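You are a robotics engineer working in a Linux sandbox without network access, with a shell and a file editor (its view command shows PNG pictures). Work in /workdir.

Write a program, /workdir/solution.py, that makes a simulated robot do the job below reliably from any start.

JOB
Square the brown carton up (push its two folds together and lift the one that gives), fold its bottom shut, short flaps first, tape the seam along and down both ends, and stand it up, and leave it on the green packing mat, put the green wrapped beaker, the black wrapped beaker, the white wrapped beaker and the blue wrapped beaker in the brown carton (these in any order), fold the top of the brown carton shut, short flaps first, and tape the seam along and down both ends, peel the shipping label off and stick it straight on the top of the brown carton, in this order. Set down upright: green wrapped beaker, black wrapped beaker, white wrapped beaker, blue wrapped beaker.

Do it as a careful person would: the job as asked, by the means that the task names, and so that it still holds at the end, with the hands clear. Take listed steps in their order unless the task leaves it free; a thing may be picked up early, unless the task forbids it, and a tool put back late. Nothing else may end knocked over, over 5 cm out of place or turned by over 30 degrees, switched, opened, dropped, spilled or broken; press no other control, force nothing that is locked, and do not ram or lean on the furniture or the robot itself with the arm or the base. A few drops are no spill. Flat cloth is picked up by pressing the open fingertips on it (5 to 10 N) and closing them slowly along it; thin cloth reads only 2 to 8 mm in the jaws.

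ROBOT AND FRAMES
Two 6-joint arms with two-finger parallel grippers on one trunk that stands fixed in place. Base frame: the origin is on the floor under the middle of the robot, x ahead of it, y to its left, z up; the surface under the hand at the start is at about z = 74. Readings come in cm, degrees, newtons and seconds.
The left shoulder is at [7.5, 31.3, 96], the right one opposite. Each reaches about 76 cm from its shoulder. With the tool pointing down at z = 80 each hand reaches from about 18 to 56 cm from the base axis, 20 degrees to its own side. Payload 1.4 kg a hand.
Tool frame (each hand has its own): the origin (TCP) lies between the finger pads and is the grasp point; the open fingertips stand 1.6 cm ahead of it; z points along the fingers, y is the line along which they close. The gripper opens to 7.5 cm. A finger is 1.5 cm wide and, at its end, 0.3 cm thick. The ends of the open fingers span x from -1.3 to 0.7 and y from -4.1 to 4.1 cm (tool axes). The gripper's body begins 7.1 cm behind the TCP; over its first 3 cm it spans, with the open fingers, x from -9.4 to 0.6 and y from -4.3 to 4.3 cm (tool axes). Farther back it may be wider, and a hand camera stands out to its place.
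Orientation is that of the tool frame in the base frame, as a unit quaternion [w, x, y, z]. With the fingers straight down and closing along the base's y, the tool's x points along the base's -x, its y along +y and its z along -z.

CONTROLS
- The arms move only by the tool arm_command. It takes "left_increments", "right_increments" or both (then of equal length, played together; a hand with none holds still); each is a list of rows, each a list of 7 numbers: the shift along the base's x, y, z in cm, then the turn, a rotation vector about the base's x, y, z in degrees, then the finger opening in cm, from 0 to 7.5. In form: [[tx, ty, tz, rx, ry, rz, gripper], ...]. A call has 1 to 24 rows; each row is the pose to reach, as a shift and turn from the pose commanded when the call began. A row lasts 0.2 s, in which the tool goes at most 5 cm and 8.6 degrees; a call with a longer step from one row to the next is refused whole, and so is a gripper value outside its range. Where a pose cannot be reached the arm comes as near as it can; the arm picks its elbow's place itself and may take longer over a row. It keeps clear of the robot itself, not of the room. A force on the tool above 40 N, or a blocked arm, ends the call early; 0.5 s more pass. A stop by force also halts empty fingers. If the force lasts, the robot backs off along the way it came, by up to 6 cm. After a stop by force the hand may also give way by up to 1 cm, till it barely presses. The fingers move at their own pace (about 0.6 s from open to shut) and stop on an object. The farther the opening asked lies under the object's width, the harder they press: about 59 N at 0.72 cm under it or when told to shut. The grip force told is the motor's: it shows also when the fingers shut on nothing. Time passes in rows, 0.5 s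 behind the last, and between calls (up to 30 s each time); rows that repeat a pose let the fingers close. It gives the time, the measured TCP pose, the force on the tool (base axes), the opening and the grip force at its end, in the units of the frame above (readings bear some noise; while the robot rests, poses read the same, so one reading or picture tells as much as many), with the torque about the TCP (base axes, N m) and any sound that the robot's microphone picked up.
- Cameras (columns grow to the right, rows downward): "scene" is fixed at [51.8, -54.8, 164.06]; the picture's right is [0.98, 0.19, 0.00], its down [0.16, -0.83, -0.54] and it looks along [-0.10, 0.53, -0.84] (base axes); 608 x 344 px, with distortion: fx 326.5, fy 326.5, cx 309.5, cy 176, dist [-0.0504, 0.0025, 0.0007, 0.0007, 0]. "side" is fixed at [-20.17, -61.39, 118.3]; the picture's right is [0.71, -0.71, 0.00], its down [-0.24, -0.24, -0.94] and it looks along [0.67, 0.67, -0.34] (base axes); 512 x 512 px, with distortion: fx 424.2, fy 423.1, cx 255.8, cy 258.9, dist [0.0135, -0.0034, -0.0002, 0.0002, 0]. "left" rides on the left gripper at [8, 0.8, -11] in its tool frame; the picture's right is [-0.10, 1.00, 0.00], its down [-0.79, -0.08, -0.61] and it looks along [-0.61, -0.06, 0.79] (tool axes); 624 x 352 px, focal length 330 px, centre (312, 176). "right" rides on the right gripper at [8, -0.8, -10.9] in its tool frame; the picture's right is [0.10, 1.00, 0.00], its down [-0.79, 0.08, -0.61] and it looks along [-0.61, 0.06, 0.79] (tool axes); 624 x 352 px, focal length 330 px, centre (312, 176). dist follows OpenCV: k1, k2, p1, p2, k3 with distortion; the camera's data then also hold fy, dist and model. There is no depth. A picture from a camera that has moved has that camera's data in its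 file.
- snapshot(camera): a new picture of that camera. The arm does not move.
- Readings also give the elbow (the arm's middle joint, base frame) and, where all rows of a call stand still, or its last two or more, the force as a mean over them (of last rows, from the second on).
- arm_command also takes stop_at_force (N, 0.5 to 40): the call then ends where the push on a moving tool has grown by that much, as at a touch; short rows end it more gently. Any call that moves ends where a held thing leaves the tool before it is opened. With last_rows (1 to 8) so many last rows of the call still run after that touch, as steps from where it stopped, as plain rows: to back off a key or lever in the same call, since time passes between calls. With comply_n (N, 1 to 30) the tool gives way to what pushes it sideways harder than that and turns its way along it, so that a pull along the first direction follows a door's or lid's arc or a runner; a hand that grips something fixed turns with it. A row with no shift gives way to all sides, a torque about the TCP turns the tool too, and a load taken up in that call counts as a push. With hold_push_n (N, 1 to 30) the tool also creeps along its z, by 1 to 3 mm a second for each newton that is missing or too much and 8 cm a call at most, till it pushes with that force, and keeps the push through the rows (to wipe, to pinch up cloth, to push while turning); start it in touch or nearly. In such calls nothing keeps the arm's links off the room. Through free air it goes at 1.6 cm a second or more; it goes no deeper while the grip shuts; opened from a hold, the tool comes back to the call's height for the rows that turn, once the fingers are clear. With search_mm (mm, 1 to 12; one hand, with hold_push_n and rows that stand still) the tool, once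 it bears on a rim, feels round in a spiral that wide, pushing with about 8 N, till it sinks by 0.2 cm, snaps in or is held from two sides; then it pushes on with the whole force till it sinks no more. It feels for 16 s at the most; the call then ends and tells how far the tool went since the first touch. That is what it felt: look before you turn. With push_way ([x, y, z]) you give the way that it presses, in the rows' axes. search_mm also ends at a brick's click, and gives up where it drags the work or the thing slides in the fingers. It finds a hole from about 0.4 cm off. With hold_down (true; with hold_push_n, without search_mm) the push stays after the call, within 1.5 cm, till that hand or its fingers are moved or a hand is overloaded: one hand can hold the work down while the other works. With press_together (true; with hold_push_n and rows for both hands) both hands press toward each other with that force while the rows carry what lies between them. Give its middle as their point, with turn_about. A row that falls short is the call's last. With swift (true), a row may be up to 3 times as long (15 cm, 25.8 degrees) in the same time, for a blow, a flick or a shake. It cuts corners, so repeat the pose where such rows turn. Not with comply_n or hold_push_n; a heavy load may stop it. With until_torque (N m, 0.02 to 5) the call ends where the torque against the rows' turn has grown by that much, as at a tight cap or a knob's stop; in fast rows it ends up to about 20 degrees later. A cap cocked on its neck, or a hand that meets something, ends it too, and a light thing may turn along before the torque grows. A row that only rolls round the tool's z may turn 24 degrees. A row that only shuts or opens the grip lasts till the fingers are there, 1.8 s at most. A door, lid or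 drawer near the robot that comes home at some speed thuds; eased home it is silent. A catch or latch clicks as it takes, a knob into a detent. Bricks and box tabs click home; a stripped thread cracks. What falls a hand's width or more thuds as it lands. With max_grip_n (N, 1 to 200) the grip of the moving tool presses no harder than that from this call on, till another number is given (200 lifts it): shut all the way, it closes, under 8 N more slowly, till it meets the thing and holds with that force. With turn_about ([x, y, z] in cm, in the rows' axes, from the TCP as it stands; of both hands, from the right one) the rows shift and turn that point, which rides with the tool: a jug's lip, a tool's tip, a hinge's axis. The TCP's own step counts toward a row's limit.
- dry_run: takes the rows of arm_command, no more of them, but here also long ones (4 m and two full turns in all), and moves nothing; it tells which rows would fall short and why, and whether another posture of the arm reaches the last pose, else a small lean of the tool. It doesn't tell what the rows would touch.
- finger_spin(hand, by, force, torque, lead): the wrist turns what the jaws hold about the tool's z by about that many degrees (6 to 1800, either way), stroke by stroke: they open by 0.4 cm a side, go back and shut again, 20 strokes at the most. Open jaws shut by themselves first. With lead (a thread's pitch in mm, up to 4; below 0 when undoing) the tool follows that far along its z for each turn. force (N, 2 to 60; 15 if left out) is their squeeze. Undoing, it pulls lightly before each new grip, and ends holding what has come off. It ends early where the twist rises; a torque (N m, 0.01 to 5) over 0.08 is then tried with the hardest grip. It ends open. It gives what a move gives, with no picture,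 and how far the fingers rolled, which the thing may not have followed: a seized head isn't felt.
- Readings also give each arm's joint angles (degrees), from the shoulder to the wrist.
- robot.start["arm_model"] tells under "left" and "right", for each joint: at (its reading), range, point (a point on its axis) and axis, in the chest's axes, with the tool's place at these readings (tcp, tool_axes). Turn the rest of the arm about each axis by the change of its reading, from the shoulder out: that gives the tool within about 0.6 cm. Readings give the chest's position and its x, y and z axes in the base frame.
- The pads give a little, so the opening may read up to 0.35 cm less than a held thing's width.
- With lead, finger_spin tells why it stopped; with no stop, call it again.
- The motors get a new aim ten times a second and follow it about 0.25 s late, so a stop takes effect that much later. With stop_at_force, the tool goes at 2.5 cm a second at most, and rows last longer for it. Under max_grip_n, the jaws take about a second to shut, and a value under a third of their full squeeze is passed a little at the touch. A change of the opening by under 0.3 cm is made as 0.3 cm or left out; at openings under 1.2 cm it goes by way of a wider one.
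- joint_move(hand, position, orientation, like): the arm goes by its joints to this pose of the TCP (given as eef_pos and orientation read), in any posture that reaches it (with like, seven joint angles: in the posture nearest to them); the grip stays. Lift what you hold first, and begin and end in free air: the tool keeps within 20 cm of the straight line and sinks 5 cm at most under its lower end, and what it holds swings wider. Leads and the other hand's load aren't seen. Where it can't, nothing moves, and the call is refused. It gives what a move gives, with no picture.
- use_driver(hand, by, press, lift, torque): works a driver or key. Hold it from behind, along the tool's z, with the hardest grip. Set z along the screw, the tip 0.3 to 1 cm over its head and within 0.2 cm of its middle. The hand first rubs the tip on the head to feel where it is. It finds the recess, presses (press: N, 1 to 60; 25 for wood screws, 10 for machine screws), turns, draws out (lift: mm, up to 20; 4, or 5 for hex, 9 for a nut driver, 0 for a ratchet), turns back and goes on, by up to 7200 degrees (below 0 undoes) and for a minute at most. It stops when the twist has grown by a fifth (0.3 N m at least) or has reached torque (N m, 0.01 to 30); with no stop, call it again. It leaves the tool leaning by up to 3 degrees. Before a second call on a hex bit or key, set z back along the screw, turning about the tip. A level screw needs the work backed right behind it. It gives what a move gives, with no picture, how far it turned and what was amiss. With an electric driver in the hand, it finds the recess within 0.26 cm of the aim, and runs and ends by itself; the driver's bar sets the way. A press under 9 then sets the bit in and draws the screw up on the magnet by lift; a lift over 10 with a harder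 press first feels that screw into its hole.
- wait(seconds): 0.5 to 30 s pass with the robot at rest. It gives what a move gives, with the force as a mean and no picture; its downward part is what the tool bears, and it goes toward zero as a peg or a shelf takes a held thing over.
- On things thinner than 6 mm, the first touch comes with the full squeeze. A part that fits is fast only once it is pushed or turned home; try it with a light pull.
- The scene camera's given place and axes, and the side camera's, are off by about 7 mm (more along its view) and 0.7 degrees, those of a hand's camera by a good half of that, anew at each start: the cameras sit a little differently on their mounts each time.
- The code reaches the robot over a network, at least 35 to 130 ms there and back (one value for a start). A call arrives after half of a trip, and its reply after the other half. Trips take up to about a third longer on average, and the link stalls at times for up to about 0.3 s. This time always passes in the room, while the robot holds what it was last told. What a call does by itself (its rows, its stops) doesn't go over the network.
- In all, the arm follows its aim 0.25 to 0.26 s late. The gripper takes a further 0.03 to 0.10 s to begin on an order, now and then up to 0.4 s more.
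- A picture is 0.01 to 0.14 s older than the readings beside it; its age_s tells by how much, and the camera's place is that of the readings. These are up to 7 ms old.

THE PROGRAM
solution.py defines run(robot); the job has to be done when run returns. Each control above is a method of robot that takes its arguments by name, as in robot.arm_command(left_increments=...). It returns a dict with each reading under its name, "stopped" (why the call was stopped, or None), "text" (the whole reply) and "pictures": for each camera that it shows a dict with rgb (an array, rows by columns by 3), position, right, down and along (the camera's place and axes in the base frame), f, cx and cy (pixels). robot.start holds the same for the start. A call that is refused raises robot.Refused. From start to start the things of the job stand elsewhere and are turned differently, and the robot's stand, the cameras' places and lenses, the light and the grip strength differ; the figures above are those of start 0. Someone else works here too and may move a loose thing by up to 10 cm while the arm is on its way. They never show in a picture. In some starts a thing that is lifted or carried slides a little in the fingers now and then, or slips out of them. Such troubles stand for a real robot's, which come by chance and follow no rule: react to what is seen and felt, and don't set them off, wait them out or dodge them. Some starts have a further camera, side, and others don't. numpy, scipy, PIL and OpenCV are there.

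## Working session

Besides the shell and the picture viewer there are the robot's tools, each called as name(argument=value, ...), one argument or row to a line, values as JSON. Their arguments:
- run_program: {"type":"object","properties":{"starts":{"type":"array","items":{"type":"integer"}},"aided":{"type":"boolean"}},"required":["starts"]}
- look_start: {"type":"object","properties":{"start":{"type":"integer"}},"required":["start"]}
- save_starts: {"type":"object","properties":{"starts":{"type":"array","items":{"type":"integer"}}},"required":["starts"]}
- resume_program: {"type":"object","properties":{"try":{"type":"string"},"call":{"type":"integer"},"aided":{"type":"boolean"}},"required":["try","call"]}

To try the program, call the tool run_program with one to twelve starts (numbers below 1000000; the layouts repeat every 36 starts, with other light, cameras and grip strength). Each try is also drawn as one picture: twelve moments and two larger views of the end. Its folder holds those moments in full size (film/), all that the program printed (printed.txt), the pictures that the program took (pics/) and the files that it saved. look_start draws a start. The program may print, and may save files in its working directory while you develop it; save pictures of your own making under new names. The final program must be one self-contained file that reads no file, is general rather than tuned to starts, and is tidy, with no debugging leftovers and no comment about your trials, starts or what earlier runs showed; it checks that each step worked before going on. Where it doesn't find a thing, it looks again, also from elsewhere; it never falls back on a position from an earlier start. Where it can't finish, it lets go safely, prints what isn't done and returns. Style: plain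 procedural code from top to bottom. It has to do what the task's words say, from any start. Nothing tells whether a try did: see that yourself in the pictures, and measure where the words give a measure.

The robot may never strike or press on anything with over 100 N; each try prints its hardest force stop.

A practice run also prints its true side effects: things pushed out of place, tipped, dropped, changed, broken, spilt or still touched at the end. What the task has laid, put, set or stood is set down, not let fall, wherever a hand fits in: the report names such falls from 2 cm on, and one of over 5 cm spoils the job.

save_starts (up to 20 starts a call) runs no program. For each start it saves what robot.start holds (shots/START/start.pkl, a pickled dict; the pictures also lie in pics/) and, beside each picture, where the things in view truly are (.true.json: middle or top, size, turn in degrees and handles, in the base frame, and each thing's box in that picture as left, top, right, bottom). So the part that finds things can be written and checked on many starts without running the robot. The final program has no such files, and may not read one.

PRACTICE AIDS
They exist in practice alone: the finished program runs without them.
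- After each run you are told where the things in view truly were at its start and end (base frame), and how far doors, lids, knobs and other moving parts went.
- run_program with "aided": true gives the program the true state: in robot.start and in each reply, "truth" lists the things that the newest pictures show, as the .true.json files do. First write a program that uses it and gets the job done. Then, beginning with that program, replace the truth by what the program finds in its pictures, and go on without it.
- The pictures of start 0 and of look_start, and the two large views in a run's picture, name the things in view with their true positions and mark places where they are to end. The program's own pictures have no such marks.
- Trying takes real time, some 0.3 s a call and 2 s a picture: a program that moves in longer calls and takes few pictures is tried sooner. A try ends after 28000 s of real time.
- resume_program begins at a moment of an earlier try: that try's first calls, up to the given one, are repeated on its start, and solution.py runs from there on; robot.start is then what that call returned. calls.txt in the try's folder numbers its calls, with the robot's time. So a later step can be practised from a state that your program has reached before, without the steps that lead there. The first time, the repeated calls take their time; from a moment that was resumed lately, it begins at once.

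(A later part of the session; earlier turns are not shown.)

```bash
cd /workdir && cat src/const.py src/move.py src/job.py
```

```text
# ---------------------------------------------------------------- sizes of the things (cm)

TABLE_Z = 74.0
MAT_Z = 74.2
MAT_HALF = vec(15.0, 21.5, 0)
FLAT_HALF = (12.6, 18.8)
HUB = vec(3.7, 1.0, 2.8)
FINGER = [(0.7, 0, 1.6), (0.7, 0.35, 1.6), (-1.3, 0, 1.6), (-1.3, 0.35, 1.6), (1.2, 0, -6.5), (1.2, 2.8, -6.5), (-8.5, 0, -6.5), (-8.5, 1.0, -6.5)]


# ---------------------------------------------------------------- moving the arms

S = {}
LINK_MASS = (1.47, 0.98, 0.47, 0.4, 0.7)
FLEX = vec(0, 0.05, 0.04, 0.25, 0.1, 0)
PLAY = vec(0, 0, 0, 0.07, 0.18, 0)
STIFFNESS = vec(80, 80, 80, 10, 10, 10)
FRICTION = vec(0.15, 0.46, 0.44, 0.33, 0.3, 0.25)
TIP = vec(0.3, 0, 1.6)
HOME = vec(-25, -5, 100, 65, 90, 0)
HAND_BALLS = [(x, y, -8.5, 1.8) for x in (-7.8, -4.4, -1) for y in (-3, 0, 3)] + [(-4.4, 0, -12, 3.6), (-4.4, 0, -16.6, 4), (4, 0, -13, 1), (8.5, 0, -12, 2.2)]
PLATFORM = (vec(0, 0, 92), 0, (13, 100), 0)
ASIDE = vec(-75, -5, 100, 65, 90, 0)


class Failed(Exception):
    """A step that could not be done."""


def begin(robot):
    S["robot"], S["now"] = robot, robot.start
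    S["offset"] = {h: np.zeros(6) for h in SIDE}
    S["shift"] = {h: np.zeros(3) for h in SIDE}
    S["mount"] = {h: np.zeros(6) for h in SIDE}
    S["grip"] = {h: 7.5 for h in SIDE}
    S["sent"] = {h: joints(h) for h in SIDE}
    S["holding"], S["heard"], S["unsure"] = None, set(), set()
    for key in ("goal", "push", "drag"):
        S[key] = {}
    for hand in SIDE:
        take_stock(hand)


def take_stock(hand):
    """Plans on from where the arm is, with no push."""
    S["goal"][hand], S["push"][hand], S["drag"][hand] = joints(hand), np.zeros(6), np.zeros(6)


def joints(hand):
    return np.delete(np.array(S["now"][hand + "_joint angles"], float), 2)


def width(hand):
    return float(S["now"][hand + "_width"])


def sag(hand, q):
    """How far the gears give under the arm's weight, in degrees, beyond what the motors read."""
    p, R, P, A = forward(hand, q)
    at = np.array([(P[1] + P[2]) / 2, (P[2] + P[3]) / 2, (P[3] + P[4]) / 2, P[4] + 2 * R[:, 2], P[4] + 8 * R[:, 2]])
    torque = np.zeros(6)
    for j in range(1, 6):
        arm = (np.array(LINK_MASS)[j - 1:, None] * (at[j - 1:] - P[j])).sum(0) / 100
        torque[j] = 9.81 * (A[j][1] * arm[0] - A[j][0] * arm[1])
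    return FLEX * torque + PLAY * np.tanh(torque / 0.1)


def true_pose(hand, q):
    p, R = forward(hand, q + S["offset"][hand] + sag(hand, q))[:2]
    return p + S["shift"][hand], R


def pose(hand):
    """Where the tool is."""
    return true_pose(hand, joints(hand))


def aim(hand):
    """Where the tool was last told to be."""
    return true_pose(hand, S["goal"][hand])


def tip(hand, spot=TIP):
    p, R = pose(hand)
    return p + R @ spot


def tip_at(point, R, force=(0, 0, 0), spot=TIP, opening=None):
    """The waypoint that has a spot of the hand, the shut fingertips unless told otherwise, at a point, pushing with a force."""
    return point - R @ spot, R, np.append(force, np.cross(R @ spot, force) / 100), opening


def bearing(hand, spot=TIP):
    """The force with which a spot of the hand pushes, from how far the joints' springs are wound up."""
    p, R, P, A = forward(hand, joints(hand))
    wound = np.radians(S["sent"][hand] - FRICTION * S["drag"][hand] - joints(hand)) * STIFFNESS
    weight = 1 / (FRICTION * STIFFNESS)
    return np.linalg.lstsq(np.cross(A, p + R @ spot - P) / 100 * weight[:, None], wound * weight, rcond=None)[0]


def solve(hand, p, R):
    """Motor angles for a true pose, and the room left to the joints' ends."""
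    q, room = inverse(hand, p - S["shift"][hand], R)
    q = q - S["offset"][hand]
    q = q - sag(hand, q)
    return q, min(room, np.min(q - LIMITS[:, 0]), np.min(LIMITS[:, 1] - q))


def within_limits(q):
    return np.clip(q, LIMITS[:, 0] + vec(1, 1, 22, 1, 1, 1), LIMITS[:, 1] - 1)


def reach(hand, p, R):
    """Joint angles for a pose. Where that is out of reach, the hand leans as little as it takes to bring its fingertips there."""
    q, room = solve(hand, p, R)
    if room < 2 or q[2] < 36:
        def miss(x):
            at, axes = true_pose(hand, x)
            return np.append(at + axes @ TIP - p - R @ TIP, 0.03 * rotvec(axes @ R.T))
        low, high = within_limits(LIMITS[:, 0]) + vec(1, 1, 12, 1, 1, 1), within_limits(LIMITS[:, 1]) - 1
        fit = least_squares(miss, np.clip(q, low + 0.1, high - 0.1), bounds=(low, high), x_scale=10, max_nfev=20, xtol=1e-4)
        if np.linalg.norm(fit.fun[:3]) > 1 or np.linalg.norm(fit.fun[3:]) > 0.03 * 45:
            raise Failed("a pose is out of the %s arm's reach" % hand)
        q = fit.x
    return q


def play(tracks, most_lead=8.0, **options):
    """Runs a track of (joint angles, push, opening) on one arm or both.

    The joints are springs with friction, so each is sent beyond its goal by what the push and the friction take.
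    A point that the arm falls short of is left out."""
    count = max(len(t) for t in tracks.values())
    knots = {}
    for h, t in tracks.items():
        knots[h] = [np.append(S["sent"][h], t[0][2])]
        for q, push, grip in list(t) + [t[-1]] * (count - len(t)):
            p, _, P, A = forward(h, q)
            lead = np.degrees((np.cross(p - P, push[:3]) / 100 + push[3:]) * A).sum(1) / STIFFNESS
            lead *= min(1, most_lead / (np.linalg.norm(forward(h, q + lead)[0] - p) + 1e-6))
            before = knots[h][-1][:6] - FRICTION * S["drag"][h]
            S["drag"][h] = np.clip(S["drag"][h] + (q + lead - before) / 0.2, -1, 1)
            knots[h].append(np.append(within_limits(q + lead + FRICTION * S["drag"][h]), grip))
        S["goal"][h], S["push"][h], S["grip"][h] = t[-1]
    done = 0
    for _ in range(8):
        done += send({h: knots[h][done + 1:] for h in tracks}, options)
        if done >= count:
            break
    else:
        raise Failed("an arm cannot take its way")
    for share in (0.8, 0.6):
        if S["now"]["stopped"]:
            send({h: [np.append(S["goal"][h] + share * (knots[h][-1][:6] - S["goal"][h]), S["grip"][h])] for h in tracks}, options)


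def send(knots, options):
    """Sends rows through motor angles and openings, easing in and out so that the arm does not swing. Returns how many of them it has dealt with."""
    rows, origin = {h: [np.append(S["sent"][h], knots[h][0][6])] for h in knots}, []
    for k in range(len(next(iter(knots.values())))):
        parts = 1
        while any(too_long(h, np.linspace(rows[h][-1], knots[h][k], parts + 1)) for h in knots):
            parts += 1
        for h in knots:
            rows[h] += list(np.linspace(rows[h][-1], knots[h][k], parts + 1)[1:])
        origin += [k + 1] * parts
    for part in np.array_split(np.arange(len(origin)), -(-len(origin) // 22)):
        args = {}
        for h in rows:
            p0, R0 = forward(h, S["sent"][h])[:2]
            track = np.array([rows[h][k + 1] for k in (*part, part[-1], part[-1])])
            eased = np.vstack([S["sent"][h], S["sent"][h], track[:, :6]])
            steps = [(*forward(h, q)[:2], grip) for q, grip in zip((eased[:-2] + eased[1:-1] + eased[2:]) / 3, track[:, 6])]
            args[h + "_increments"] = [[float(v) for v in (*(p - p0), *rotvec(R @ R0.T), np.clip(grip, 0, 7.5))] for p, R, grip in steps]
            S["sent"][h] = track[-1, :6]
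        reply = S["now"] = S["robot"].arm_command(**args, **options)
        S["heard"].update(re.findall(r"\b(rip|snap)\b", reply["text"]))
        if reply["stopped"] or "out of reach" in reply["text"]:
            S["sent"].update({h: joints(h) for h in rows})
            S["unsure"].update(SIDE)
            if "passed its limit" in reply["text"] or ("left the tool" in reply["text"] and S["holding"]):
                raise Failed("a hand met something" if "passed its limit" in reply["text"] else "the %s slipped out" % S["holding"]["name"])
            row = re.search(r"row (\d+)", reply["text"])
            return origin[part[min(int(row.group(1)) if row else 99, len(part)) - 1]]
    return origin[-1]


def too_long(hand, track):
    poses = [forward(hand, q[:6])[:2] for q in track]
    return np.abs(track[1, :3] - track[0, :3]).max() > 4.5 or any(np.linalg.norm(b[0] - a[0]) > 4.5 or np.linalg.norm(rotvec(b[1] @ a[1].T)) > 8.0 for a, b in zip(poses, poses[1:]))


def follow(step=3.0, turn=7.0, grips=None, rest=0, most_lead=8.0, **paths):
    """Takes one tool or both through waypoints (place, axes[, force[, opening]]) at so many cm and degrees a row."""
    S["grip"].update(grips or {})
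    last = {h: (*aim(h), S["push"][h], S["grip"][h]) for h in paths}
    tracks = {h: [] for h in paths}
    for k in range(max(len(path) for path in paths.values())):
        goals = {}
        for h, path in paths.items():
            p, R, push, grip = (*path[min(k, len(path) - 1)], None, None)[:4]
            goals[h] = (np.asarray(p, float), R, np.append([] if push is None else push, np.zeros(6))[:6], last[h][3] if grip is None else grip)
        spins = {h: rotvec(goals[h][1] @ last[h][1].T) for h in paths}
        count = max(max(np.linalg.norm(goals[h][0] - last[h][0]) / step, np.linalg.norm(spins[h]) / turn,
                        np.linalg.norm((goals[h][2] - last[h][2])[:3]) / 3, 1) for h in paths)
        for t in np.linspace(0, 1, int(np.ceil(count - 0.01)) + 1)[1:]:
            for h in paths:
                p, push, grip = (last[h][i] + (goals[h][i] - last[h][i]) * t for i in (0, 2, 3))
                tracks[h].append((reach(h, p, from_rotvec(spins[h] * t) @ last[h][1]), push, grip))
        last = goals
    play({h: t + t[-1:] * rest for h, t in tracks.items()}, most_lead)


def go(hand, *path, grip=None, **how):
    follow(grips=None if grip is None else {hand: grip}, **{hand: path}, **how)


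def moved(hand, d):
    """The waypoint that lies so far from where the tool was last told to be."""
    p, R = aim(hand)
    return p + d, R


def swing(grips=None, **goals):
    """Goes to a pose, or to joint angles, by the joints, through free air. After a stop, the arm is first told to be just where it is."""
    for hand in sorted(S["unsure"].intersection(goals)):
        now, here = S["now"], joints(hand)
        try:
            S["now"] = S["robot"].joint_move(hand=hand, position=now[hand + "_eef_pos"], orientation=now[hand + "_orientation"], like=now[hand + "_joint angles"])
        except S["robot"].Refused:
            continue
        S["sent"][hand] = here
        S["unsure"].remove(hand)
    S["grip"].update(grips or {})
    play({h: [(g if len(g) == 6 else reach(h, *g[:2]), np.zeros(6), S["grip"][h])] for h, g in goals.items()})


def set_grip(force=None, **grips):
    play({h: [(S["goal"][h], S["push"][h], grip)] * 2 for h, grip in grips.items()}, **({"max_grip_n": force} if force else {}))


def pause(seconds):
    S["now"] = S["robot"].wait(seconds=seconds)


def still_held():
    held = S["holding"]
    return held["width"][0] < width(held["hand"]) < held["width"][1] or FAKE


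def grip_it(force):
    """Shuts the fingers on the thing that is to be held, and checks that they have it."""
    set_grip(force, **{S["holding"]["hand"]: 0})
    if not still_held():
        raise Failed("the fingers missed the " + S["holding"]["name"])


def put_down():
    """Sets what a hand holds down at its resting place, from just above it, and draws the hand off."""
    held = S["holding"]
    hand, (p, R, load) = held["hand"], held["rest"][:3]
    go(hand, (p + 0.6 * EZ, R, load), (p, R), (p, R, -1.5 * EZ), step=0.6)
    S["holding"] = None
    set_grip(**{hand: held["opening"]})
    go(hand, (p, R), (p + 3.5 * EZ, R), (p + 12 * EZ, R), step=2)


def stand_clear():
    """After a step that went wrong: puts down what is still held, and takes both hands up and home."""
    held = S["holding"]
    for hand in SIDE:
        take_stock(hand)
    if held and not still_held():
        S["holding"] = None
        set_grip(**{held["hand"]: held["opening"]})
    back = {h: aim(h)[0] - 2.5 * aim(h)[1][:, 2] * (not held or h != held["hand"]) for h in SIDE}
    follow(**{h: [(back[h], aim(h)[1]), (back[h] + np.clip(101 - back[h][2], 0, 22) * EZ, aim(h)[1])] for h in SIDE}, step=1.5)
    if S["holding"]:
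        carry_back()
    swing(left=HOME, right=HOME)


def carry_back():
    hand, (p, R, load) = S["holding"]["hand"], S["holding"]["rest"][:3]
    play({hand: [(reach(hand, p + S["holding"].get("height", 14) * EZ, R), np.append(load, np.zeros(3))[:6], 0)]})
    go(hand, (p + 3 * EZ, R, load))
    put_down()


def attempt(step, *how):
    """Does a step and tells whether it went through. If not, the hands are clear afterwards."""
    try:
        step(*how)
        return True
    except Failed as trouble:
        print("Hitch:", trouble)
        stand_clear()
        return False


def hand_axes(heading, forward_lean=0.0, side_lean=0.0):
    """Tool axes: fingers down with the camera behind them, leant to the left and forward, then turned to a heading."""
    return rot(EZ, heading) @ rot(EY, -forward_lean) @ rot(EX, side_lean) @ frame(-EZ, -EX)


def spare(hand, *waypoints):
    """The least room that the joints have at these waypoints, counting a stretched or folded elbow and the robot's own stand as limits."""
    return min(8 * clearance(waypoints, 0, [PLATFORM]), *[min(room, q[2] - 36, 160 - q[2]) for q, room in (solve(hand, *w[:2]) for w in waypoints)])


def best_lean(hand, path, wanted=0, least=-20, most=70):
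    """The lean, as near to the wanted one as may be, with which the waypoints path(lean) are in easy reach."""
    return max(range(least, most + 1, 4), key=lambda lean: min(spare(hand, *path(lean)), 12) - abs(lean - wanted) / 8)


def gap_to(balls, things):
    """The least gap between balls (x, y, z, radius) and things, each given as the middle of its top, heading, half sides and a margin all round."""
    balls, gaps = np.array(balls, float), [99.0]
    for top, heading, half, margin in things:
        local = (balls[:, :3] - top) @ rot(EZ, heading)
        level = np.hypot(*np.maximum(np.abs(local[:, :2]) - half, 0).T) - margin
        gaps.append((np.hypot(np.maximum(level, 0), np.maximum(local[:, 2], 0)) - balls[:, 3]).min())
    return min(gaps)


def clearance(waypoints, opening, things):
    """The least gap between things and a hand at these waypoints."""
    fingers = [(x * t, side * (opening / 2 + 0.2 + wide * t), 1.2 - 7.2 * t, 0.5 + 0.5 * t) for side in (-1, 1) for x, wide in ((0, 1), (-7, 0.4)) for t in (0, 0.3, 0.65, 1)]
    balls = np.array(HAND_BALLS + fingers)
    return gap_to(np.vstack([np.column_stack([w[0] + balls[:, :3] @ w[1].T, balls[:, 3]]) for w in waypoints]), things)


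# ---------------------------------------------------------------- the job

WORK_HEADING = 48.0
TAPING_GRIP = gun_grip(-5.0, 20, True)
GRIP_HEIGHT = {"lying": 7.85, "bottom open": 12.6, "bottom half shut": 12.6, "bottom shut": 12.6, "bottom ajar": 12.6, "on its side": 7.85,
               "top open": 7.3, "top half shut": 7.3, "top ajar": 7.3, "shut": 6.0}
HINGES_BOTTOM_UP, HINGES_UPRIGHT = 17.7, 10.35


def look_round():
    """Calibrates, finds the things, and chooses spots on the mat that both arms reach."""
    survey()
    x, y = S["mat"][:2]
    S["place"] = {"flat": vec(np.clip(44, x - 6, x + 6), y - 4, MAT_Z),
                  "turn": vec(np.clip(43, x - 6.8, x + 5), np.clip(-9, y - 4, y + 3.5), MAT_Z),
                  "work": vec(np.clip(43, x - 6.5, x + 5.5), np.clip(-9, y - 4, y + 7), MAT_Z),
                  "fill": vec(np.clip(43, x - 7, x + 5), np.clip(-17 - max(0, x - 48), y - 10, y + 4), MAT_Z),
                  "end": vec(np.clip(43, x - 5, x + 4), np.clip(-12, y - 6, y + 7), MAT_Z)}
    find_label(vec(x + 13, y + 34, LABEL_Z), 42)
    find_beakers(COLOURS)
    S["gun"] = vec(x + 6, y - 36, GUN_Z), rot(EZ, 5)
    S["gun home"] = find_gun()
    find_carton(vec(x, y - 4, MAT_Z), 45, "flat", reach=15, swivel=180)


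def free_spot(candidates, things):
    """The first of these spots where a beaker stands clear of things, or else the clearest."""
    return max(candidates, key=lambda p: min(gap_to([(*p, BEAKER_RADIUS)], things), 4))


def other_beakers(colour):
    return standing([foot for other, foot in S["beakers"].items() if other != colour]) + [feeder(), PLATFORM]


def move_beaker(colour, spots, things):
    """Brings a beaker to the first free one of these spots."""
    for _ in range(4):
        hand = "left" if S["beakers"][colour][1] > -8 else "right"
        if attempt(bring_beaker, hand, colour, free_spot(spots, other_beakers(colour)), other_beakers(colour) + things):
            return
        find_beakers(list(S["beakers"]))
    raise Failed("the %s beaker could not be moved" % colour)


def in_the_way(foot):
    """Whether a beaker stands where the flat carton is to slide or the left hand is to work."""
    box, goal, turn = S["box"], S["place"]["flat"], S["place"]["turn"]
    swept = [(box["at"] + (goal - box["at"]) * t + EZ, box["heading"] * (1 - s), FLAT_HALF, 0) for t, s in ((0, 0.3), (0, 0.6), (0.3, 0.8), (0.6, 0.5), (1, 1))]
    hands = [at_left_fold(goal, 0)] + [at_end("left", c + 7.8 * EZ, 0, lean, 3) for c in (goal + 7.2 * EY, turn) for lean in (-22, 10, 40, 66)]
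    return foot[1] < S["mat"][1] + 21 or gap_to([(*foot, BEAKER_RADIUS)], swept) < 1.5 or clearance(hands, 0, standing([foot])) < 2.5


def make_room():
    """Moves beakers that stand in the way."""
    x, y = S["mat"][:2]
    spots = [vec(a, b, TABLE_Z) for a in np.arange(max(29, x - 13), x + 14, 2.5) for b in np.arange(y + 26, y + 47, 2.5) if 25 < np.hypot(a - 6, b - 30) < 55]
    spots = [p for p in spots if not in_the_way(p)]
    for colour in sorted(COLOURS, key=lambda c: -S["beakers"][c][1]):
        if in_the_way(S["beakers"][colour]):
            move_beaker(colour, sorted(spots, key=lambda p: np.linalg.norm(p - S["beakers"][colour])), [])


def square_up():
    make_room()
    goal, pushes = S["place"]["flat"], [(3, 27), (2, 32), (0, 35), (5, 33), (2, 30)]
    for _ in range(18):
        box = S["box"]
        middle, heading, u = box["at"], box["heading"], rot(EZ, box["heading"]) @ -EY
        if box["shape"] == "lying":
            if box["skew"] < 12:
                return
            attempt(square_again, middle, heading, 90 - box["skew"])
            find_carton(middle - 3 * u, heading, "flat", "lying")
        elif abs(heading) > 6 or np.linalg.norm(middle - goal) > 2:
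            attempt(drag_flat, middle, heading, goal)
            find_carton((middle + goal) / 2, heading - np.clip(heading / 2, -22, 22), "flat", reach=14, swivel=42)
        elif pushes:
            attempt(push_folds, middle, heading, *pushes.pop(0))
            find_carton(middle - 5 * u, heading, "flat", "lying")
    raise Failed("the carton did not open")


def place_carton(place, goal_heading, slack=2.0, swivel=6.0):
    """Brings the carton to a place and heading, unless it is there already. Lifting it also lets skewed walls spring square."""
    goal = S["place"][place]
    for tries in range(4):
        box = S["box"]
        off = max(np.linalg.norm(box["at"] - goal) / slack, abs(box["heading"] - goal_heading) / swivel)
        if off < 1 + tries / 3 and abs(box["skew"]) < 4 + 5 * tries:
            return
        up = GRIP_HEIGHT[box["shape"]] * EZ
        done = attempt(shift_carton, box["at"] + up, box["heading"], goal + up, goal_heading, 1.3 if S["beakers"] else 4.5)
        find_carton(*((goal, goal_heading) if done else (box["at"], box["heading"])), box["shape"])
    raise Failed("the carton could not be brought into place")


def quarter_turn(shape, after, offset=0.0, squeeze=6.0):
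    """Turns the carton's near side to the top, into a shape in which the grip is so high over the mat."""
    for _ in range(3):
        if np.linalg.norm(S["box"]["at"] - S["place"]["turn"]) > 10 or abs(S["box"]["heading"]) > 15:
            place_carton("turn", 0, 3)
        box = S["box"]
        before = GRIP_HEIGHT[box["shape"]]
        attempt(turn_over, box["at"] + rot(EZ, box["heading"]) @ vec(offset, 0, before), box["heading"], before, after, S["place"]["turn"], squeeze)
        if find_carton(S["place"]["turn"], 0, shape, box["shape"], reach=16)["shape"] == shape:
            return
    raise Failed("the carton could not be turned over")


def bring_gun(goal, slack):
    """Puts the gun at a pose on the table, unless it lies there already."""
    for _ in range(10):
        gun = find_gun()
        if np.linalg.norm(gun[0] - goal[0]) < slack and np.linalg.norm(rotvec(gun[1] @ goal[1].T)) < 4 * slack:
            swing(right=HOME)
            return
        swing(left=HOME)
        if gun[1][2, 2] > 0:
            attempt(turn_gun, gun, goal)
        else:
            attempt(flip_gun, gun)
    raise Failed("the tape gun could not be put in its place")


def ready_gun():
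    """Lays the gun so that the right hand can take it with its camera over the roller."""
    grip = vec(43, S["place"]["work"][1] - 39, GUN_Z)
    axes = rot(EZ, azimuth("right", grip) + 81)
    bring_gun((grip - axes @ TAPING_GRIP[0], axes), 3)


def hold_and_tape(hinges):
    box, gun = S["box"], S["gun"]
    hold_long_flaps(box["at"] + hinges * EZ, box["heading"])
    if DEBUG: look("scene"); print("held", (true_box()[0] - box["at"])[:2].round(1), round(wrap(2 * (heading_of(true_box()[1][:, 0]) - box["heading"])) / 2), end=" ")  #D
    take_gun(gun, holding(gun, TAPING_GRIP), holding(gun, TAPING_GRIP))
    tape_seam(box["at"] + (hinges + 0.17) * EZ, box["heading"], TAPING_GRIP)


def seal(hinges, near_done, ajar, shut):
    """Folds the long flaps and tapes them, till the carton is seen with tape on its seam and ends."""
    for _ in range(3):
        place_carton("work", WORK_HEADING)
        folded = attempt(fold_long_flaps, S["box"]["at"] + hinges * EZ, S["box"]["heading"], near_done)
        if find_carton(S["box"]["at"], S["box"]["heading"], ajar, S["box"]["shape"])["shape"] == ajar and folded:
            break
    for _ in range(4):
        ready_gun()
        place_carton("work", WORK_HEADING, 2.5, 4.5)
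        attempt(hold_and_tape, hinges)
        find_carton(S["box"]["at"], S["box"]["heading"], shut, ajar)
        if tape_shows(hinges + 0.17):
            S["box"]["shape"] = shut
            return
    raise Failed("the tape does not hold the seam and both ends")


def fold_bottom():
    quarter_turn("bottom open", 12.6)
    ready_gun()
    for _ in range(3):
        place_carton("turn", 0, 3)
        done = attempt(fold_short_flaps, S["box"]["at"] + HINGES_BOTTOM_UP * EZ, S["box"]["heading"], (135, 135))
        if find_carton(S["box"]["at"], S["box"]["heading"], "bottom half shut", "bottom open")["shape"] == "bottom half shut" and done:
            return
        attempt(spread_long_flaps, S["box"]["at"] + HINGES_BOTTOM_UP * EZ, S["box"]["heading"])
    raise Failed("the short flaps do not stay down")


def tape_bottom():
    seal(HINGES_BOTTOM_UP, False, "bottom ajar", "bottom shut")


def stand_up():
    place_carton("turn", 0, 3)
    quarter_turn("on its side", 7.85)
    quarter_turn("top open", 8.3, -3, 7)
    place_carton("fill", 0)


def fill():
    """The left hand sets each beaker down beside the carton, and the right hand lifts it in."""
    find_beakers(COLOURS)
    seats = list(SEATS)
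    for _ in range(9):
        if not seats:
            break
        box = S["box"]
        spots = [vec(max(35, S["mat"][0] - 14) + a, box["at"][1] + 21 + b, TABLE_Z) for a, b in ((0, 0), (2, -1), (-1, 2), (4, 0), (-2, -1))]
        colour = min(S["beakers"], key=lambda c: np.linalg.norm(S["beakers"][c] - spots[0]))
        if np.linalg.norm(S["beakers"][colour] - spots[0]) > 2.5:
            move_beaker(colour, spots, [(box["at"] + 18 * EZ, box["heading"], (7.9, 11.4), 0)])
        if attempt(seat_beaker, colour, box["at"], box["heading"], seats[0]):
            del S["beakers"][colour], seats[0]
        else:
            find_carton(box["at"], box["heading"], "top open")
            place_carton("fill", 0, 3)
            find_beakers(list(S["beakers"]))
    if S["beakers"]:
        raise Failed("the %s beaker could not be put in" % " and the ".join(S["beakers"]))
    find_carton(S["box"]["at"], S["box"]["heading"], "top open")


def top_flaps_in():
    top, heading = S["box"]["at"] + HINGES_UPRIGHT * EZ, S["box"]["heading"]
    fold_short_flaps(top, heading, (135, 100))
    trap_short_flap(top, heading)


def fold_top():
    for _ in range(3):
        attempt(top_flaps_in)
        if find_carton(S["box"]["at"], S["box"]["heading"], "top half shut", "top open")["shape"] == "top half shut":
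            return
        attempt(spread_long_flaps, S["box"]["at"] + HINGES_UPRIGHT * EZ, S["box"]["heading"])
    raise Failed("the short flaps do not stay down")


def tape_top():
    seal(HINGES_UPRIGHT, True, "top ajar", "shut")


def label_carton():
    for _ in range(3):
        if attempt(peel_label, *find_label(S["label"][0], 34)):
            attempt(stick_label, S["box"]["at"] + (HINGES_UPRIGHT + 0.17) * EZ, S["box"]["heading"])
            find_carton(S["box"]["at"], S["box"]["heading"], "shut")
            turned = label_on_top(HINGES_UPRIGHT + 0.2)
            if turned is not None:
                if turned > 12:
                    print("The label sits %d degrees askew." % turned)
                return
    raise Failed("the label is not on the carton")


def tidy_up():
    bring_gun(S["gun home"], 2.5)
    place_carton("end", 0)
    swing(left=HOME, right=HOME)


STAGES = ((look_round, "finding the things"), (square_up, "squaring the carton up"), (fold_bottom, "folding the bottom's short flaps"),
          (tape_bottom, "shutting and taping the bottom"), (stand_up, "standing the carton up"), (fill, "putting the beakers in"),
          (fold_top, "folding the top's short flaps"), (tape_top, "shutting and taping the top"), (label_carton, "sticking the label on"),
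          (tidy_up, "putting the tape gun back and the carton straight on the mat"))
```

```bash
cd /workdir && cat exp/e33.py exp/all.py mk.py; ls runs/097_start8 runs/097_start8/pics runs/097_start8/film; cat runs/097_start8/printed.txt | tail -50
```

```text
FIRST,LAST=0,-1
DATA=[]; ERR={}
def pack(v):
    if "packed" not in v:
        d={k:v[k] for k in ("name","f","mid","dist","at","axes","on_tool","q","width","tool") if k in v}; d["png"]=cv2.imencode(".jpg",v["rgb"],[1,96,cv2.IMWRITE_JPEG_SAMPLING_FACTOR,cv2.IMWRITE_JPEG_SAMPLING_FACTOR_444])[1]; v["packed"]=d
    return v["packed"]
def plain(x): return [plain(y) for y in x if not(isinstance(y,dict) and "parts" in y)] if isinstance(x,(tuple,list)) else x
def note(name,views,found):
    if FAKE: return
    T={}
    for v,n,t in VIEWS[-4:]:
        if any(v is w for w in views) or not views: T.update({x["name"]:x for x in (t["things"] if isinstance(t,dict) else t)})
    if T: S["robot"].truth=list(T.values())
    del VIEWS[:-4]
    T=truth(); box={k:v for k,v in S.get("box",{}).items() if k!="model"}
    DATA.append(dict(kind=name,views=[pack(v) for v in views],found=plain(found),truth=T,mat=S["mat"].copy(),box=box,call=S["robot"].n,pose={h:pose(h) for h in SIDE}))
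    f=lambda v:"["+" ".join("%.1f"%x for x in v)+"]"
    if name=="carton":
        msg="%s%s h%.0f s%d q%.2f"%(found[3],f(found[1][:2]),found[2],found[4],found[0])
        try:
            c,B,th=true_box(); e=(found[1]-c)[:2]; msg+=" e"+f(e)+" dh%.0f th%.0f "%(wrap(2*(found[2]-heading_of(B[:,0])))/2,th)
            if "half" in found[3] or "ajar" in found[3]: msg+=flaps("b" if "bottom" in found[3] else "t")
        except Exception: pass
        print(" ",msg)
    elif name=="tape gun" and (found[0]<0.55 or found[3]<0): print("  gun q%.2f"%found[0],f(found[1][:2]),"h%.0f"%found[2],found[3])
    elif name=="tape": print("  tape"," ".join("%.2f"%x for x in found))
    elif name=="in hand": print("slide%.1f"%found[0],end=" ")
    elif name=="label on top": print("  label q%.2f"%found[0],f((found[1]-S["box"]["at"])@rot(EZ,S["box"]["heading"])),"%.0f"%(found[2]-S["box"]["heading"]))
def fake_perception():
    G=globals(); T=FAKET
    def fc(near,heading,*shapes,**k):
        sh=shapes[0]
        if "box" not in S: c=T["brown carton"]; near,heading=vec(*c["centre"][:2],MAT_Z)+7.5*rot(EZ,c["yaw"])@EX,c["yaw"]+90
        elif shapes==("flat",): near,heading=S["place"]["flat"],0.
        elif sh=="flat": sh="lying"; near=near+2*EY
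        inspect(vec(near[0],near[1],82),SIDE,0,44); S["views"]=[]
        S["box"]=dict(at=vec(near[0],near[1],MAT_Z),heading=heading,shape=sh,skew=0,model=None); return S["box"]
    def fb(cs): [inspect(vec(x,y,79),[h],distance=44) for h,x,y in SWEEP if "beakers" not in S]; swing(left=HOME,right=HOME); S.setdefault("beakers",{c:vec(*T[c+" wrapped beaker"]["centre"][:2],TABLE_Z) for c in cs})
    def f1(h,c): inspect(S["beakers"][c]+5*EZ,[h],0,32); return S["beakers"][c]
    def fg(): inspect(S["gun"][0],["right"]); return S["gun"]
    def fl(near,d): inspect(near,["left"],0,d); S["label"]=vec(*T["shipping label"]["centre"]),T["shipping label"]["yaw"]+90; return S["label"]
    G.update(find_carton=fc,find_beakers=fb,find_beaker=f1,find_gun=fg,find_label=fl,confirm=lambda *a:0,confirm_beaker=lambda *a:0,tape_shows=lambda h:1,label_on_top=lambda h:0,gun_slide=lambda g:0)
def run(robot):
    dev_begin(robot)
    if FAKE: fake_perception()
    try:
        for k in range(S.get("stage",0),min(LAST+1,len(STAGES))):
            STAGES[k][0](); S["stage"]=k+1; S.pop("views",0); save("s%d"%(k+1))
            if k==0 and not FAKE and truth().get("green packing mat"): print("off",S["mat"][:2]-truth()["green packing mat"]["top"][:2])
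        trial()
        print("ALL DONE t=%.0f"%S["now"]["time"])
    except Exception as e:
        import traceback; print("FAILED",repr(e),[(f.name,f.lineno) for f in traceback.extract_tb(e.__traceback__)][1:6])
    if not FAKE: pickle.dump(DATA,open("data.pkl","wb"))
    quiet()

def hk(tag):
    if tag[0]=="a" and tag[1].isdigit(): return
    look("scene"); look("right"); g=truth().get("red tape gun",{})
    print(" ",tag,pose("right")[0].round(1),(pose("right")[0]-aim("right")[0]).round(1),"w%.1f"%width("right"),g.get("centre"),g.get("tilt"),flaps("t") if tag=="spread" else "")
def trial():
    for h in SIDE: take_stock(h)
    S["unsure"]=set(SIDE); HOOK[0]=hk
    if S["stage"]==6: fold_top()
    else: ready_gun()
FIRST,LAST=0,99
DATA=[]; ERR={}
def pack(v):
    if "packed" not in v:
        d={k:v[k] for k in ("name","f","mid","dist","at","axes","on_tool","q","width","tool") if k in v}; d["png"]=cv2.imencode(".jpg",v["rgb"],[1,96,cv2.IMWRITE_JPEG_SAMPLING_FACTOR,cv2.IMWRITE_JPEG_SAMPLING_FACTOR_444])[1]; v["packed"]=d
    return v["packed"]
def plain(x): return [plain(y) for y in x if not(isinstance(y,dict) and "parts" in y)] if isinstance(x,(tuple,list)) else x
def note(name,views,found):
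    if FAKE: return
    T={}
    for v,n,t in VIEWS[-4:]:
        if any(v is w for w in views) or not views: T.update({x["name"]:x for x in (t["things"] if isinstance(t,dict) else t)})
    if T: S["robot"].truth=list(T.values())
    del VIEWS[:-4]
    T=truth(); box={k:v for k,v in S.get("box",{}).items() if k!="model"}
    DATA.append(dict(kind=name,views=[pack(v) for v in views],found=plain(found),truth=T,mat=S["mat"].copy(),box=box,call=S["robot"].n,pose={h:pose(h) for h in SIDE}))
    f=lambda v:"["+" ".join("%.1f"%x for x in v)+"]"
    if name=="carton":
        msg="%s%s h%.0f s%d q%.2f"%(found[3],f(found[1][:2]),found[2],found[4],found[0])
        try:
            c,B,th=true_box(); e=(found[1]-c)[:2]; msg+=" e"+f(e)+" dh%.0f th%.0f "%(wrap(2*(found[2]-heading_of(B[:,0])))/2,th)
            if "half" in found[3] or "ajar" in found[3]: msg+=flaps("b" if "bottom" in found[3] else "t")
        except Exception: pass
        print(" ",msg)
    elif name=="tape gun" and (found[0]<0.55 or found[3]<0): print("  gun q%.2f"%found[0],f(found[1][:2]),"h%.0f"%found[2],found[3])
    elif name=="tape": print("  tape"," ".join("%.2f"%x for x in found))
    elif name=="in hand": print("slide%.1f"%found[0],end=" ")
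    elif name=="label on top": print("  label q%.2f"%found[0],f((found[1]-S["box"]["at"])@rot(EZ,S["box"]["heading"])),"%.0f"%(found[2]-S["box"]["heading"]))
def fake_perception():
    G=globals(); T=FAKET
    def fc(near,heading,*shapes,**k):
        sh=shapes[0]
        if "box" not in S: c=T["brown carton"]; near,heading=vec(*c["centre"][:2],MAT_Z)+7.5*rot(EZ,c["yaw"])@EX,c["yaw"]+90
        elif shapes==("flat",): near,heading=S["place"]["flat"],0.
        elif sh=="flat": sh="lying"; near=near+2*EY
        inspect(vec(near[0],near[1],82),SIDE,0,44); S["views"]=[]
        S["box"]=dict(at=vec(near[0],near[1],MAT_Z),heading=heading,shape=sh,skew=0,model=None); return S["box"]
    def fb(cs): [inspect(vec(x,y,79),[h],distance=44) for h,x,y in SWEEP if "beakers" not in S]; swing(left=HOME,right=HOME); S.setdefault("beakers",{c:vec(*T[c+" wrapped beaker"]["centre"][:2],TABLE_Z) for c in cs})
    def f1(h,c): inspect(S["beakers"][c]+5*EZ,[h],0,32); return S["beakers"][c]
    def fg(): inspect(S["gun"][0],["right"]); return S["gun"]
    def fl(near,d): inspect(near,["left"],0,d); S["label"]=vec(*T["shipping label"]["centre"]),T["shipping label"]["yaw"]+90; return S["label"]
    G.update(find_carton=fc,find_beakers=fb,find_beaker=f1,find_gun=fg,find_label=fl,confirm=lambda *a:0,confirm_beaker=lambda *a:0,tape_shows=lambda h:1,label_on_top=lambda h:0,gun_slide=lambda g:0)
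def run(robot):
    dev_begin(robot)
    if FAKE: fake_perception()
    try:
        for k in range(S.get("stage",0),min(LAST+1,len(STAGES))):
            STAGES[k][0](); S["stage"]=k+1; S.pop("views",0); save("s%d"%(k+1))
            if k==0 and not FAKE and truth().get("green packing mat"): print("off",S["mat"][:2]-truth()["green packing mat"]["top"][:2])
        print("ALL DONE t=%.0f"%S["now"]["time"])
    except Exception as e:
        import traceback; print("FAILED",repr(e),[(f.name,f.lineno) for f in traceback.extract_tb(e.__traceback__)][1:6])
    if not FAKE: pickle.dump(DATA,open("data.pkl","wb"))
    quiet()
import sys,base64,zlib,pickle,glob,py_compile
# mk.py exp_file [run_dir tag]...
mods=open('/workdir/src/ORDER').read().split()
src=''.join(open(f'/workdir/src/{m}.py').read() for m in mods)
states=[]
for run,tag in zip(sys.argv[2::2],sys.argv[3::2]):
    d=sorted(glob.glob(f"/workdir/runs/{run}*"))[0]
    raw=open(f'{d}/state_{tag}.pkl','rb').read()
    states.append(base64.b64encode(zlib.compress(raw)).decode());print('resume',d.split('/')[-1],'call',pickle.loads(raw)['calls'])
src+=f'\nSTATES = {states!r}\nSTATE = STATES[0] if STATES else ""\n'+open('/workdir/exp/dev.py').read()+'\n'+open(sys.argv[1]).read()
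open('/workdir/solution.py','w').write(src);py_compile.compile('/workdir/solution.py',doraise=True)
runs/097_start8:
calls.txt
data.pkl
film
film.png
log.pkl
pics
printed.txt
solution.py

runs/097_start8/film:
00_633s.png
01_650s.png
02_678s.png
03_713s.png
04_724s.png
05_747s.png
06_757s.png
07_777s.png
08_800s.png
09_822s.png
10_834s.png
11_844s.png

runs/097_start8/pics:
342_right.json
342_right.png
343_scene.json
343_scene.png
345_right.json
345_right.png
346_scene.json
346_scene.png
354_right.json
354_right.png
355_scene.json
355_scene.png
361_right.json
361_right.png
362_scene.json
362_scene.png
365_right.json
365_right.png
366_scene.json
366_scene.png
369_scene.json
369_scene.png
370_right.json
370_right.png
372_scene.json
372_scene.png
373_right.json
373_right.png
375_scene.json
375_scene.png
376_right.json
376_right.png
384_right.json
384_right.png
385_scene.json
385_scene.png
387_right.json
387_right.png
388_scene.json
388_scene.png
390_right.json
390_right.png
391_scene.json
391_scene.png
393_right.json
393_right.png
394_scene.json
394_scene.png
396_right.json
396_right.png
397_scene.json
397_scene.png
399_right.json
399_right.png
400_scene.json
400_scene.png
402_right.json
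402_right.png
403_scene.json
403_scene.png
405_right.json
405_right.png
406_scene.json
406_scene.png
408_right.json
408_right.png
409_scene.json
409_scene.png
411_right.json
411_right.png
412_scene.json
412_scene.png
state match [0.0]
  gun q0.68 [67.1 -46.6] h-174 -1
  gun q0.56 [67.2 -46.7] h-173 -1
  gun q0.65 [50.0 -40.8] h-175 -1
  gun q0.60 [42.7 -38.7] h-176 -1
  held [ 54.1 -39.7  77.2] [ 0.4 -0.1  0.3] w2.2 [42.3, -38.7, 76.9] 180 
  hangs [ 53.9 -38.7 102.4] [ 0.  -0.  -0.8] w2.2 [50.5, -37.0, 90.1] 108 
  stands [ 54.4 -38.9 101.6] [ 0.5 -0.2  1.4] w2.2 [57.0, -37.3, 89.2] 81 
   #255 heard: thud, thud / stopped in row 19 (right hand): the held thing left the tool; the commanded pose is now the measured one
Hitch: the tape gun slipped out
  gun q0.13 [15.4 -50.6] h78 -1
  gun q0.15 [21.1 -53.1] h32 -1
  gun q0.01 [82.2 -53.7] h-165 -1
  gun q0.21 [22.2 -76.6] h-52 -1
  gun q0.16 [23.0 -52.3] h44 -1
  gun q0.08 [69.4 -79.0] h169 -1
  gun q0.01 [43.1 -25.6] h-46 -1
  gun q0.18 [19.6 4.6] h87 -1
  gun q0.12 [20.7 -52.1] h46 -1
  gun q0.09 [16.8 -53.9] h28 -1
FAILED Failed('the tape gun is not to be seen lying on the table') [('trial', 2252), ('ready_gun', 1913), ('bring_gun', 1897), ('find_gun', 1056)]
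                                                                                                                                                                                                                                                                                                                                                                                                                                                                                                                                                                                                                                                                                                                                                                                                                                                                                                                                                                                                                                                                                                                                                                                                                                                                                                                                                                                                                                                                                                                                                                                                                                                                                                                                                                                                                                                                                                                                                                                                                                                                                                                                                                                                                                                                                                                                                                                                                                                                                                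                                                                                                    
```

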